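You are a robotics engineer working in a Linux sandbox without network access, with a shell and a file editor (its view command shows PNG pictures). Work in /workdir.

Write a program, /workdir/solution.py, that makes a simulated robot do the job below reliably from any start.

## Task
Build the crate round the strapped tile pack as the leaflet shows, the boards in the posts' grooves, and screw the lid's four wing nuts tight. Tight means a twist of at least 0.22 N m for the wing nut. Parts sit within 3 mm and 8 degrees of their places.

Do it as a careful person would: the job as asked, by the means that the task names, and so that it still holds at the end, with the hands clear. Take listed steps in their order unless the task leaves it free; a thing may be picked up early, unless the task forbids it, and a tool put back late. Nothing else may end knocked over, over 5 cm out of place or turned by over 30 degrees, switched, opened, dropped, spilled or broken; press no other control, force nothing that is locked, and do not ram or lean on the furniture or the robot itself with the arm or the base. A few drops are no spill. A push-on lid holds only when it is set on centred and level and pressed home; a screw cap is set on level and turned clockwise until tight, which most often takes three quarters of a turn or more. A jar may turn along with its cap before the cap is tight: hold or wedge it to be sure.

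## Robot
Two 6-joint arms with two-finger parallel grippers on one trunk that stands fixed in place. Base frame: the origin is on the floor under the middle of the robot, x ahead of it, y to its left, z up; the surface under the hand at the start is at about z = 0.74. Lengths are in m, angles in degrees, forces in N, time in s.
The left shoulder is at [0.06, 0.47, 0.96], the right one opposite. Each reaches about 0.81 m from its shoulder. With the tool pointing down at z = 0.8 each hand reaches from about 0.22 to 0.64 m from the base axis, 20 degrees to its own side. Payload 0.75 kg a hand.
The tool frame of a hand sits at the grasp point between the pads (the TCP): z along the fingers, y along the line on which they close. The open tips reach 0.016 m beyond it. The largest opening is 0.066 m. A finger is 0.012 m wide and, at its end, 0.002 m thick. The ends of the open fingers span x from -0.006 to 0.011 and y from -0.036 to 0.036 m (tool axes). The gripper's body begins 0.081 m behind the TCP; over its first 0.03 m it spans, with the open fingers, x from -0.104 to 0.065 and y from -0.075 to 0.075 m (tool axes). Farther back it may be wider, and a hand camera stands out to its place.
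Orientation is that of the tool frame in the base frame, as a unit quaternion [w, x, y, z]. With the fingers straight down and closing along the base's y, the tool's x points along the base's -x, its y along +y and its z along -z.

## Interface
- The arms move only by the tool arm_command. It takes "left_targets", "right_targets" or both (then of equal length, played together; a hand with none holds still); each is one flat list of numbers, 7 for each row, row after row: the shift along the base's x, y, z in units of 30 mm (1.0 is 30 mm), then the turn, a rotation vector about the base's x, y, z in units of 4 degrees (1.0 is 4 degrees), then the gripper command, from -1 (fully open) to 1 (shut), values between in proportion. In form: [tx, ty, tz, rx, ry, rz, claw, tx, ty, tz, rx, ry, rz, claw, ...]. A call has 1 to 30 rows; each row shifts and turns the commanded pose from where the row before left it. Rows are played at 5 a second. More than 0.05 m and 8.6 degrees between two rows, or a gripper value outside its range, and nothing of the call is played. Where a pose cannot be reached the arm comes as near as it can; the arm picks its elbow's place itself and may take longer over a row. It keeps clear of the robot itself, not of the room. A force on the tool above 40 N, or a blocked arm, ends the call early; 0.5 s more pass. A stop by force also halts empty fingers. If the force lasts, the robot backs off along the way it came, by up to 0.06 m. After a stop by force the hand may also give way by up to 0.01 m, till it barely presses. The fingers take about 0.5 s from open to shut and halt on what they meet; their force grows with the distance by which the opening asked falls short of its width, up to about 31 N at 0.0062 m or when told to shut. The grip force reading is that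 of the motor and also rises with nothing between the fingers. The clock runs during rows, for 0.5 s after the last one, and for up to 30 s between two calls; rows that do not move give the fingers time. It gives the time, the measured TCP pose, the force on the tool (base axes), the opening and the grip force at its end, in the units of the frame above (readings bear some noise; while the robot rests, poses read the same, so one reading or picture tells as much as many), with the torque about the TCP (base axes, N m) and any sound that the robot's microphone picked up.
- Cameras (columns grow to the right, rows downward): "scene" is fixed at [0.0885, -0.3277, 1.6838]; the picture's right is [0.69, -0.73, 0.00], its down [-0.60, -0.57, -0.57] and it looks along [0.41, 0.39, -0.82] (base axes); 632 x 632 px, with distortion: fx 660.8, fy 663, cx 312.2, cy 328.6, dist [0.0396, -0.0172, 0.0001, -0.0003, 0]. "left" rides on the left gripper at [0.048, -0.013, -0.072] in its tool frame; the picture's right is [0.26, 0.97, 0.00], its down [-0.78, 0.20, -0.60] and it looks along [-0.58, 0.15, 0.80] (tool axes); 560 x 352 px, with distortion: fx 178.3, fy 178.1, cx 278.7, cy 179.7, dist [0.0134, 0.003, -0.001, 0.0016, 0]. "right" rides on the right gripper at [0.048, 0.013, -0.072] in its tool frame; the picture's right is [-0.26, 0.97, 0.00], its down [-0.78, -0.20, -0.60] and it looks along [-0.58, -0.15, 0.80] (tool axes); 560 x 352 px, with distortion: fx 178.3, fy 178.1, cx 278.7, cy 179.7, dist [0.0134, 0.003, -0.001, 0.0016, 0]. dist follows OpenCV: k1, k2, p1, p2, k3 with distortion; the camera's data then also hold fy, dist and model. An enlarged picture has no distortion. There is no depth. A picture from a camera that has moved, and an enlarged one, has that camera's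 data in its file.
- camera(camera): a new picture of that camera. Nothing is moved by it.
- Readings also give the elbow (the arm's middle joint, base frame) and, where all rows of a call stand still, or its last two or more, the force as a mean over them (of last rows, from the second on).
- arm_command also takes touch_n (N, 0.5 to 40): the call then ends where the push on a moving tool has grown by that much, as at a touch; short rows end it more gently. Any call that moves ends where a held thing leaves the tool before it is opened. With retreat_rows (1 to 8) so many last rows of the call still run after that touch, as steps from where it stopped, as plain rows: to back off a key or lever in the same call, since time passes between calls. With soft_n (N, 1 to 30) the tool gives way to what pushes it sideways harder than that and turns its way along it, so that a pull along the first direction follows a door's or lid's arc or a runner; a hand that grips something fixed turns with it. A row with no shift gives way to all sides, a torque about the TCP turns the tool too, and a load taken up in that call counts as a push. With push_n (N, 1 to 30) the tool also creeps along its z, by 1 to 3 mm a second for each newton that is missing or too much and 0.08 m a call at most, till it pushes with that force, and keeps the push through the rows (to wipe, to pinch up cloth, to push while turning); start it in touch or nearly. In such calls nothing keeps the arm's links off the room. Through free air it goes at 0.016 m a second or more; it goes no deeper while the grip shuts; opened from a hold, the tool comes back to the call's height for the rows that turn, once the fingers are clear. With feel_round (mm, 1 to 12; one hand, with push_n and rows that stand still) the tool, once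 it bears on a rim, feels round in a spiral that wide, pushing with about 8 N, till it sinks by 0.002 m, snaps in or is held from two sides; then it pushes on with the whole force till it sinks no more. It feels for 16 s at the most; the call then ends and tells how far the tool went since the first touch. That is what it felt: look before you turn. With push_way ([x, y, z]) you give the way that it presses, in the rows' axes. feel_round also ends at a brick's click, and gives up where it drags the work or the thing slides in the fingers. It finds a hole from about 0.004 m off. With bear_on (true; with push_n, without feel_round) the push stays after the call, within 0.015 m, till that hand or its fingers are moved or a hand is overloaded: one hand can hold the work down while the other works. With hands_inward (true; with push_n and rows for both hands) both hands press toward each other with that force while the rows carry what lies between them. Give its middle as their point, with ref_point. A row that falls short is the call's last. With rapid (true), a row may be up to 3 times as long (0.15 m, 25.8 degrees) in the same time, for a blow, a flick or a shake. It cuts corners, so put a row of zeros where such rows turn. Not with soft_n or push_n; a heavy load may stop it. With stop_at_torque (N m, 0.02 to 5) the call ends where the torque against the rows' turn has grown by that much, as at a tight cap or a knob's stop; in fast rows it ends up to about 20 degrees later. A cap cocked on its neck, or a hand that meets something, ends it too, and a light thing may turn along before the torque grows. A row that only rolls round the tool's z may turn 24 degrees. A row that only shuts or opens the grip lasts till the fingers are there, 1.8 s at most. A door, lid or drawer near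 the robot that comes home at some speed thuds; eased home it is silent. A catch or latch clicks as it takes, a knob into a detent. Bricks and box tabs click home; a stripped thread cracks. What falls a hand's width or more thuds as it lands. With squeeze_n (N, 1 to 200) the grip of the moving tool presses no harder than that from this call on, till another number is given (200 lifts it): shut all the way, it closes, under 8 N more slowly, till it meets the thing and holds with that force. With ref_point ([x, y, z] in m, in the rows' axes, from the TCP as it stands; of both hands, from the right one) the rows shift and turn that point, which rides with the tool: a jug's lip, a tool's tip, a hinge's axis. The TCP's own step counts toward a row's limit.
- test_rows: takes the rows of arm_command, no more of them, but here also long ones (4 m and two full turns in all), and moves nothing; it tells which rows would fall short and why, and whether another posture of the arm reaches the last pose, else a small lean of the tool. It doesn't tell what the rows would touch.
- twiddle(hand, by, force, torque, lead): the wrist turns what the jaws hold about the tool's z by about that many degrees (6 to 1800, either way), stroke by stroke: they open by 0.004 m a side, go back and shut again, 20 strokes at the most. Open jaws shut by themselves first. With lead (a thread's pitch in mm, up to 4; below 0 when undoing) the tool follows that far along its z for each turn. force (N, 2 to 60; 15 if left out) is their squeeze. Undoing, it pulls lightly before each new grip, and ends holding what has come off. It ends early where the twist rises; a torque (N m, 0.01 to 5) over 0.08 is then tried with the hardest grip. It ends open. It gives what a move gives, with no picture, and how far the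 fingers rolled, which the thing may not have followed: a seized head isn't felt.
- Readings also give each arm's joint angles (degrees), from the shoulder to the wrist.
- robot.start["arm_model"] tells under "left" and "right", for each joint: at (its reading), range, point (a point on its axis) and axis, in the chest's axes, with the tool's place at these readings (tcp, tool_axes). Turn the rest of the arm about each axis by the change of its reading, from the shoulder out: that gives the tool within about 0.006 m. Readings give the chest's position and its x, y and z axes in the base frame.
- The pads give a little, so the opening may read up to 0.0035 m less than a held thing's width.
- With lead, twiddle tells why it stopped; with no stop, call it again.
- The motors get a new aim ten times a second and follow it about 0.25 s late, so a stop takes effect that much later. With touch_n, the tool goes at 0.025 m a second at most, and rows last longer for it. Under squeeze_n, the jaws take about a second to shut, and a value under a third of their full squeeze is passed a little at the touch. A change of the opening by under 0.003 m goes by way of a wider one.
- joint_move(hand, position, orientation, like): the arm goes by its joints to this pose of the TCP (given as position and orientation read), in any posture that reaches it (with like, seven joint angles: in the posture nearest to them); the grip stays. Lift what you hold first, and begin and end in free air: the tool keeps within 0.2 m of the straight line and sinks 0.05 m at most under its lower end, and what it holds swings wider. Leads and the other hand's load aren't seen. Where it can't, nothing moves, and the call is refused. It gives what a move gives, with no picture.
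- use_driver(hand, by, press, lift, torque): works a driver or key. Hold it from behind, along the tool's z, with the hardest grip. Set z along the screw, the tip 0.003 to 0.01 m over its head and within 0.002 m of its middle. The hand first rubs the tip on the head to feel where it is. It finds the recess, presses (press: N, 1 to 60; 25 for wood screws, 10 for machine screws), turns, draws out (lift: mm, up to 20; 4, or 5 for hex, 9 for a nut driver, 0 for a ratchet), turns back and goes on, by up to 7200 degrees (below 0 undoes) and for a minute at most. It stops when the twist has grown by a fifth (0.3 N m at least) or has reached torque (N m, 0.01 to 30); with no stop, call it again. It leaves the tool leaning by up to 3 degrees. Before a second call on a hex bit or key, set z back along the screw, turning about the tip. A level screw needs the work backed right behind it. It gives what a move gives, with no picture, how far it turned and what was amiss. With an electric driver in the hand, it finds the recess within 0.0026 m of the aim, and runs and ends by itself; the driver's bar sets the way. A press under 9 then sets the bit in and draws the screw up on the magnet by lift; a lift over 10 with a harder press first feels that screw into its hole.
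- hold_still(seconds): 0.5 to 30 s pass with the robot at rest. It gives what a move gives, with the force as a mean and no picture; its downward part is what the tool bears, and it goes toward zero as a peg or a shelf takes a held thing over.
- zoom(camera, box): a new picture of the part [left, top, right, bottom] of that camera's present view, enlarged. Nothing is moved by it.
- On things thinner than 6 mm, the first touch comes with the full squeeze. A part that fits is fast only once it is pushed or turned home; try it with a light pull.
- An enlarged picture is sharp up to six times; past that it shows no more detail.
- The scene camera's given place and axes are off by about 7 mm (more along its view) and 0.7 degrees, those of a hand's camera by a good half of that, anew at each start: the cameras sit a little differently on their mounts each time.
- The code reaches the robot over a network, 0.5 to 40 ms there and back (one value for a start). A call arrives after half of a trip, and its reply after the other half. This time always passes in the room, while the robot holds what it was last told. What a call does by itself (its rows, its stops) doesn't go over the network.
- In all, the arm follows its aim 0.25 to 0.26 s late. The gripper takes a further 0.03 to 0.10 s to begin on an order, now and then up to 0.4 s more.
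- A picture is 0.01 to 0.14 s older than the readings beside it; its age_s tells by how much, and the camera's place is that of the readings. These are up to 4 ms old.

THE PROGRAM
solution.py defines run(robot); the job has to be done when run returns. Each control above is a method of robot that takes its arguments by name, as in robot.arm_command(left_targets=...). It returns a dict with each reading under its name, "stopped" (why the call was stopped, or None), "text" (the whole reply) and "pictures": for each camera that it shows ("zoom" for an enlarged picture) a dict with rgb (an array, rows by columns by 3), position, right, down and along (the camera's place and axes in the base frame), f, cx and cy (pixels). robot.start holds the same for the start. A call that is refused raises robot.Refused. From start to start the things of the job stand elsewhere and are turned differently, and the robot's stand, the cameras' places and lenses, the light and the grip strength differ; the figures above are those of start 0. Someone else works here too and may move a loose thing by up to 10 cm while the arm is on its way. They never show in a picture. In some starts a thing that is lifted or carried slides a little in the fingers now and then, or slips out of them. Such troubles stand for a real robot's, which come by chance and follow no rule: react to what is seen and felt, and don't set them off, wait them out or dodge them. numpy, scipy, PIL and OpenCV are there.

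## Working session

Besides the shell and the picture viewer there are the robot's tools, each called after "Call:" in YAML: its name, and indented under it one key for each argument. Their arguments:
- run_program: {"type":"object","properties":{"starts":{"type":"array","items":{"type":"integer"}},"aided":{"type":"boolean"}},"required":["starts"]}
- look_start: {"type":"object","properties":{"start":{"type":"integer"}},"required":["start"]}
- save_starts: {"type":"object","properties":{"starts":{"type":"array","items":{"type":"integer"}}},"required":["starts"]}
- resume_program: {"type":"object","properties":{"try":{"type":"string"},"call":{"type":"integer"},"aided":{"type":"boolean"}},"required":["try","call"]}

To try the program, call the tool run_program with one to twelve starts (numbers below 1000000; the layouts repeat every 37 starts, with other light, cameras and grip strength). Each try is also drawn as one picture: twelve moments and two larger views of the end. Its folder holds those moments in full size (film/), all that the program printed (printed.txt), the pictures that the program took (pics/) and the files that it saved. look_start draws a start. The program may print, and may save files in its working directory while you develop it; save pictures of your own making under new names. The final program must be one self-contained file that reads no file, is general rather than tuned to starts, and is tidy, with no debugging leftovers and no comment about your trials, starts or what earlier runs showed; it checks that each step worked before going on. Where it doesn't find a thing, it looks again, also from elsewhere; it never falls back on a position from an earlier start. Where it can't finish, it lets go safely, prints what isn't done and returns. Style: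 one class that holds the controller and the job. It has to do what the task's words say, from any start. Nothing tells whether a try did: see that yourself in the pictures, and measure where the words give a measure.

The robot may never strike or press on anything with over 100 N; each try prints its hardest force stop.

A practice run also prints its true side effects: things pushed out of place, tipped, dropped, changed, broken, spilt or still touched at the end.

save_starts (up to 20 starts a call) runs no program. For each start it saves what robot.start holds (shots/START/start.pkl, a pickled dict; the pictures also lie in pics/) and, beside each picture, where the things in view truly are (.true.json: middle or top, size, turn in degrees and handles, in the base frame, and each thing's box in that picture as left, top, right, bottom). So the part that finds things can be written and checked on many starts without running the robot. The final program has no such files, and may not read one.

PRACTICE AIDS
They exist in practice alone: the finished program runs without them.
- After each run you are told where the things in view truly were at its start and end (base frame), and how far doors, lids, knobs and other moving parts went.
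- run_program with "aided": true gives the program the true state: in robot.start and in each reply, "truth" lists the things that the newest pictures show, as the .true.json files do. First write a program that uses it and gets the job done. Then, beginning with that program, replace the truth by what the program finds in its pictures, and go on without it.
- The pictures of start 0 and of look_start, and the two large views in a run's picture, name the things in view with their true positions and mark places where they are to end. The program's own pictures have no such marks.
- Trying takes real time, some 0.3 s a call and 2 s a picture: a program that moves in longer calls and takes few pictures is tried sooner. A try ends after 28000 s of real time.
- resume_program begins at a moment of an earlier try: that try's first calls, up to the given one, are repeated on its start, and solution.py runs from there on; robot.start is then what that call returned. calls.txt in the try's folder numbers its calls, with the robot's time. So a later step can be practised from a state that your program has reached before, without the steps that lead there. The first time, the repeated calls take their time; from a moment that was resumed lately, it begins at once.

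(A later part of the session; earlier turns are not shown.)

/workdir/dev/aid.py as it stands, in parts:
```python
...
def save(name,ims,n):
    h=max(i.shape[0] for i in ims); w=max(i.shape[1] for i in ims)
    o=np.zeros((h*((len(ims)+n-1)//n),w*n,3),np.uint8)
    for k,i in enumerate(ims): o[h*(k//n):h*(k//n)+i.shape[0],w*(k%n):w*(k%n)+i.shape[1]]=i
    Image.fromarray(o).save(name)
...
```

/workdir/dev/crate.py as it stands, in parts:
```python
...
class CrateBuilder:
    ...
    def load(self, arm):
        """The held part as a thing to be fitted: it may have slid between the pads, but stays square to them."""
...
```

View /tmp/s320.png

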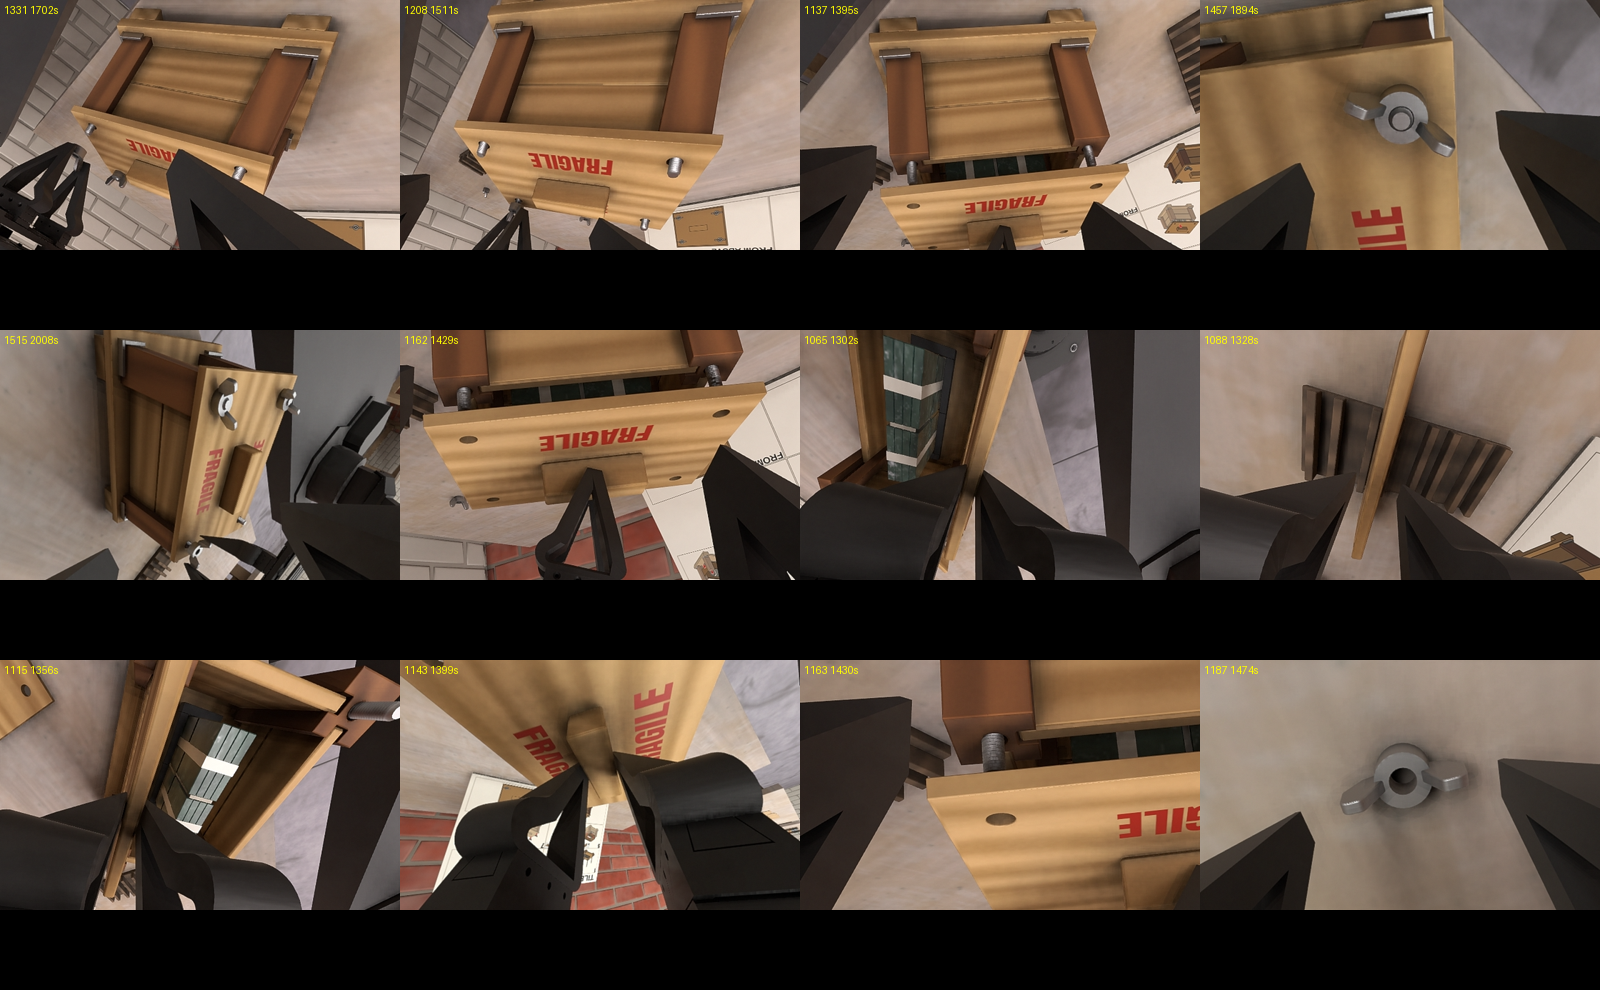

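```bash
cd /workdir/runs/067_start320; python3 - <<'E'
import json,glob,numpy as np
from PIL import Image, ImageDraw
t={int(l.split()[0]):float(l.split()[1]) for l in open('calls.txt') if l.split() and l.split()[0].isdigit()}
fs=sorted(glob.glob('pics/*_zoom.json'),key=lambda f:int(f.split('/')[-1].split('_')[0]))
rows=[(int(f.split('/')[-1].split('_')[0]),f,json.load(open(f))) for f in fs]
c=np.array([0.351,0.077,0.82])
def looks(d):
    v=c-np.array(d['position']); return v@np.array(d['along'])/np.linalg.norm(v)>0.9
sel=[(n,f) for n,f,d in rows if 1130<t.get(n,0)<1392 and looks(d)]
sel=[sel[int(i)] for i in np.linspace(0,len(sel)-1,20)]
M=Image.new('RGB',(4*400,5*252))
for k,(n,f) in enumerate(sel):
    im=Image.open(f[:-4]+'png').convert('RGB'); im.thumbnail((400,252)); ImageDraw.Draw(im).text((4,4),'%d %.0fs'%(n,t[n]),fill=(255,255,0)); M.paste(im,(k%4*400,k//4*252))
M.save('/tmp/s320b.png')
E
```

```text
(no output)
```

View /tmp/s320b.png

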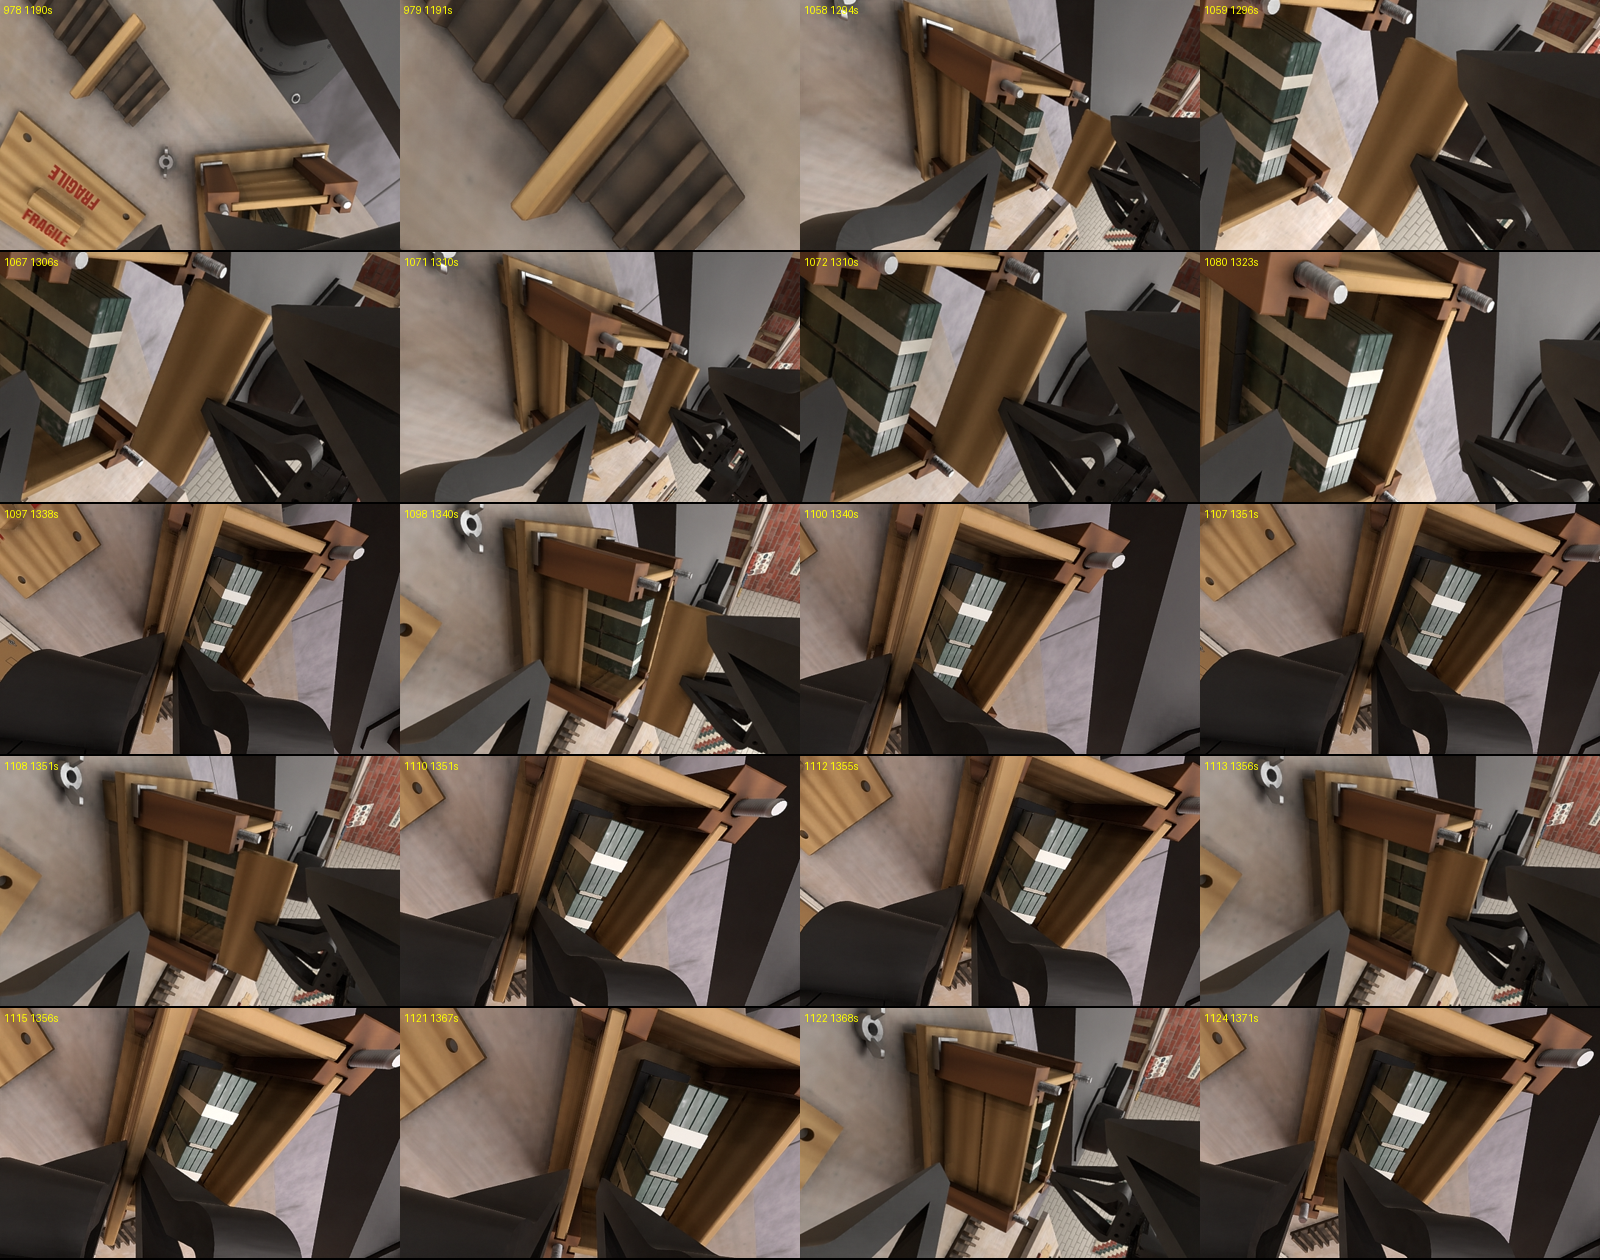

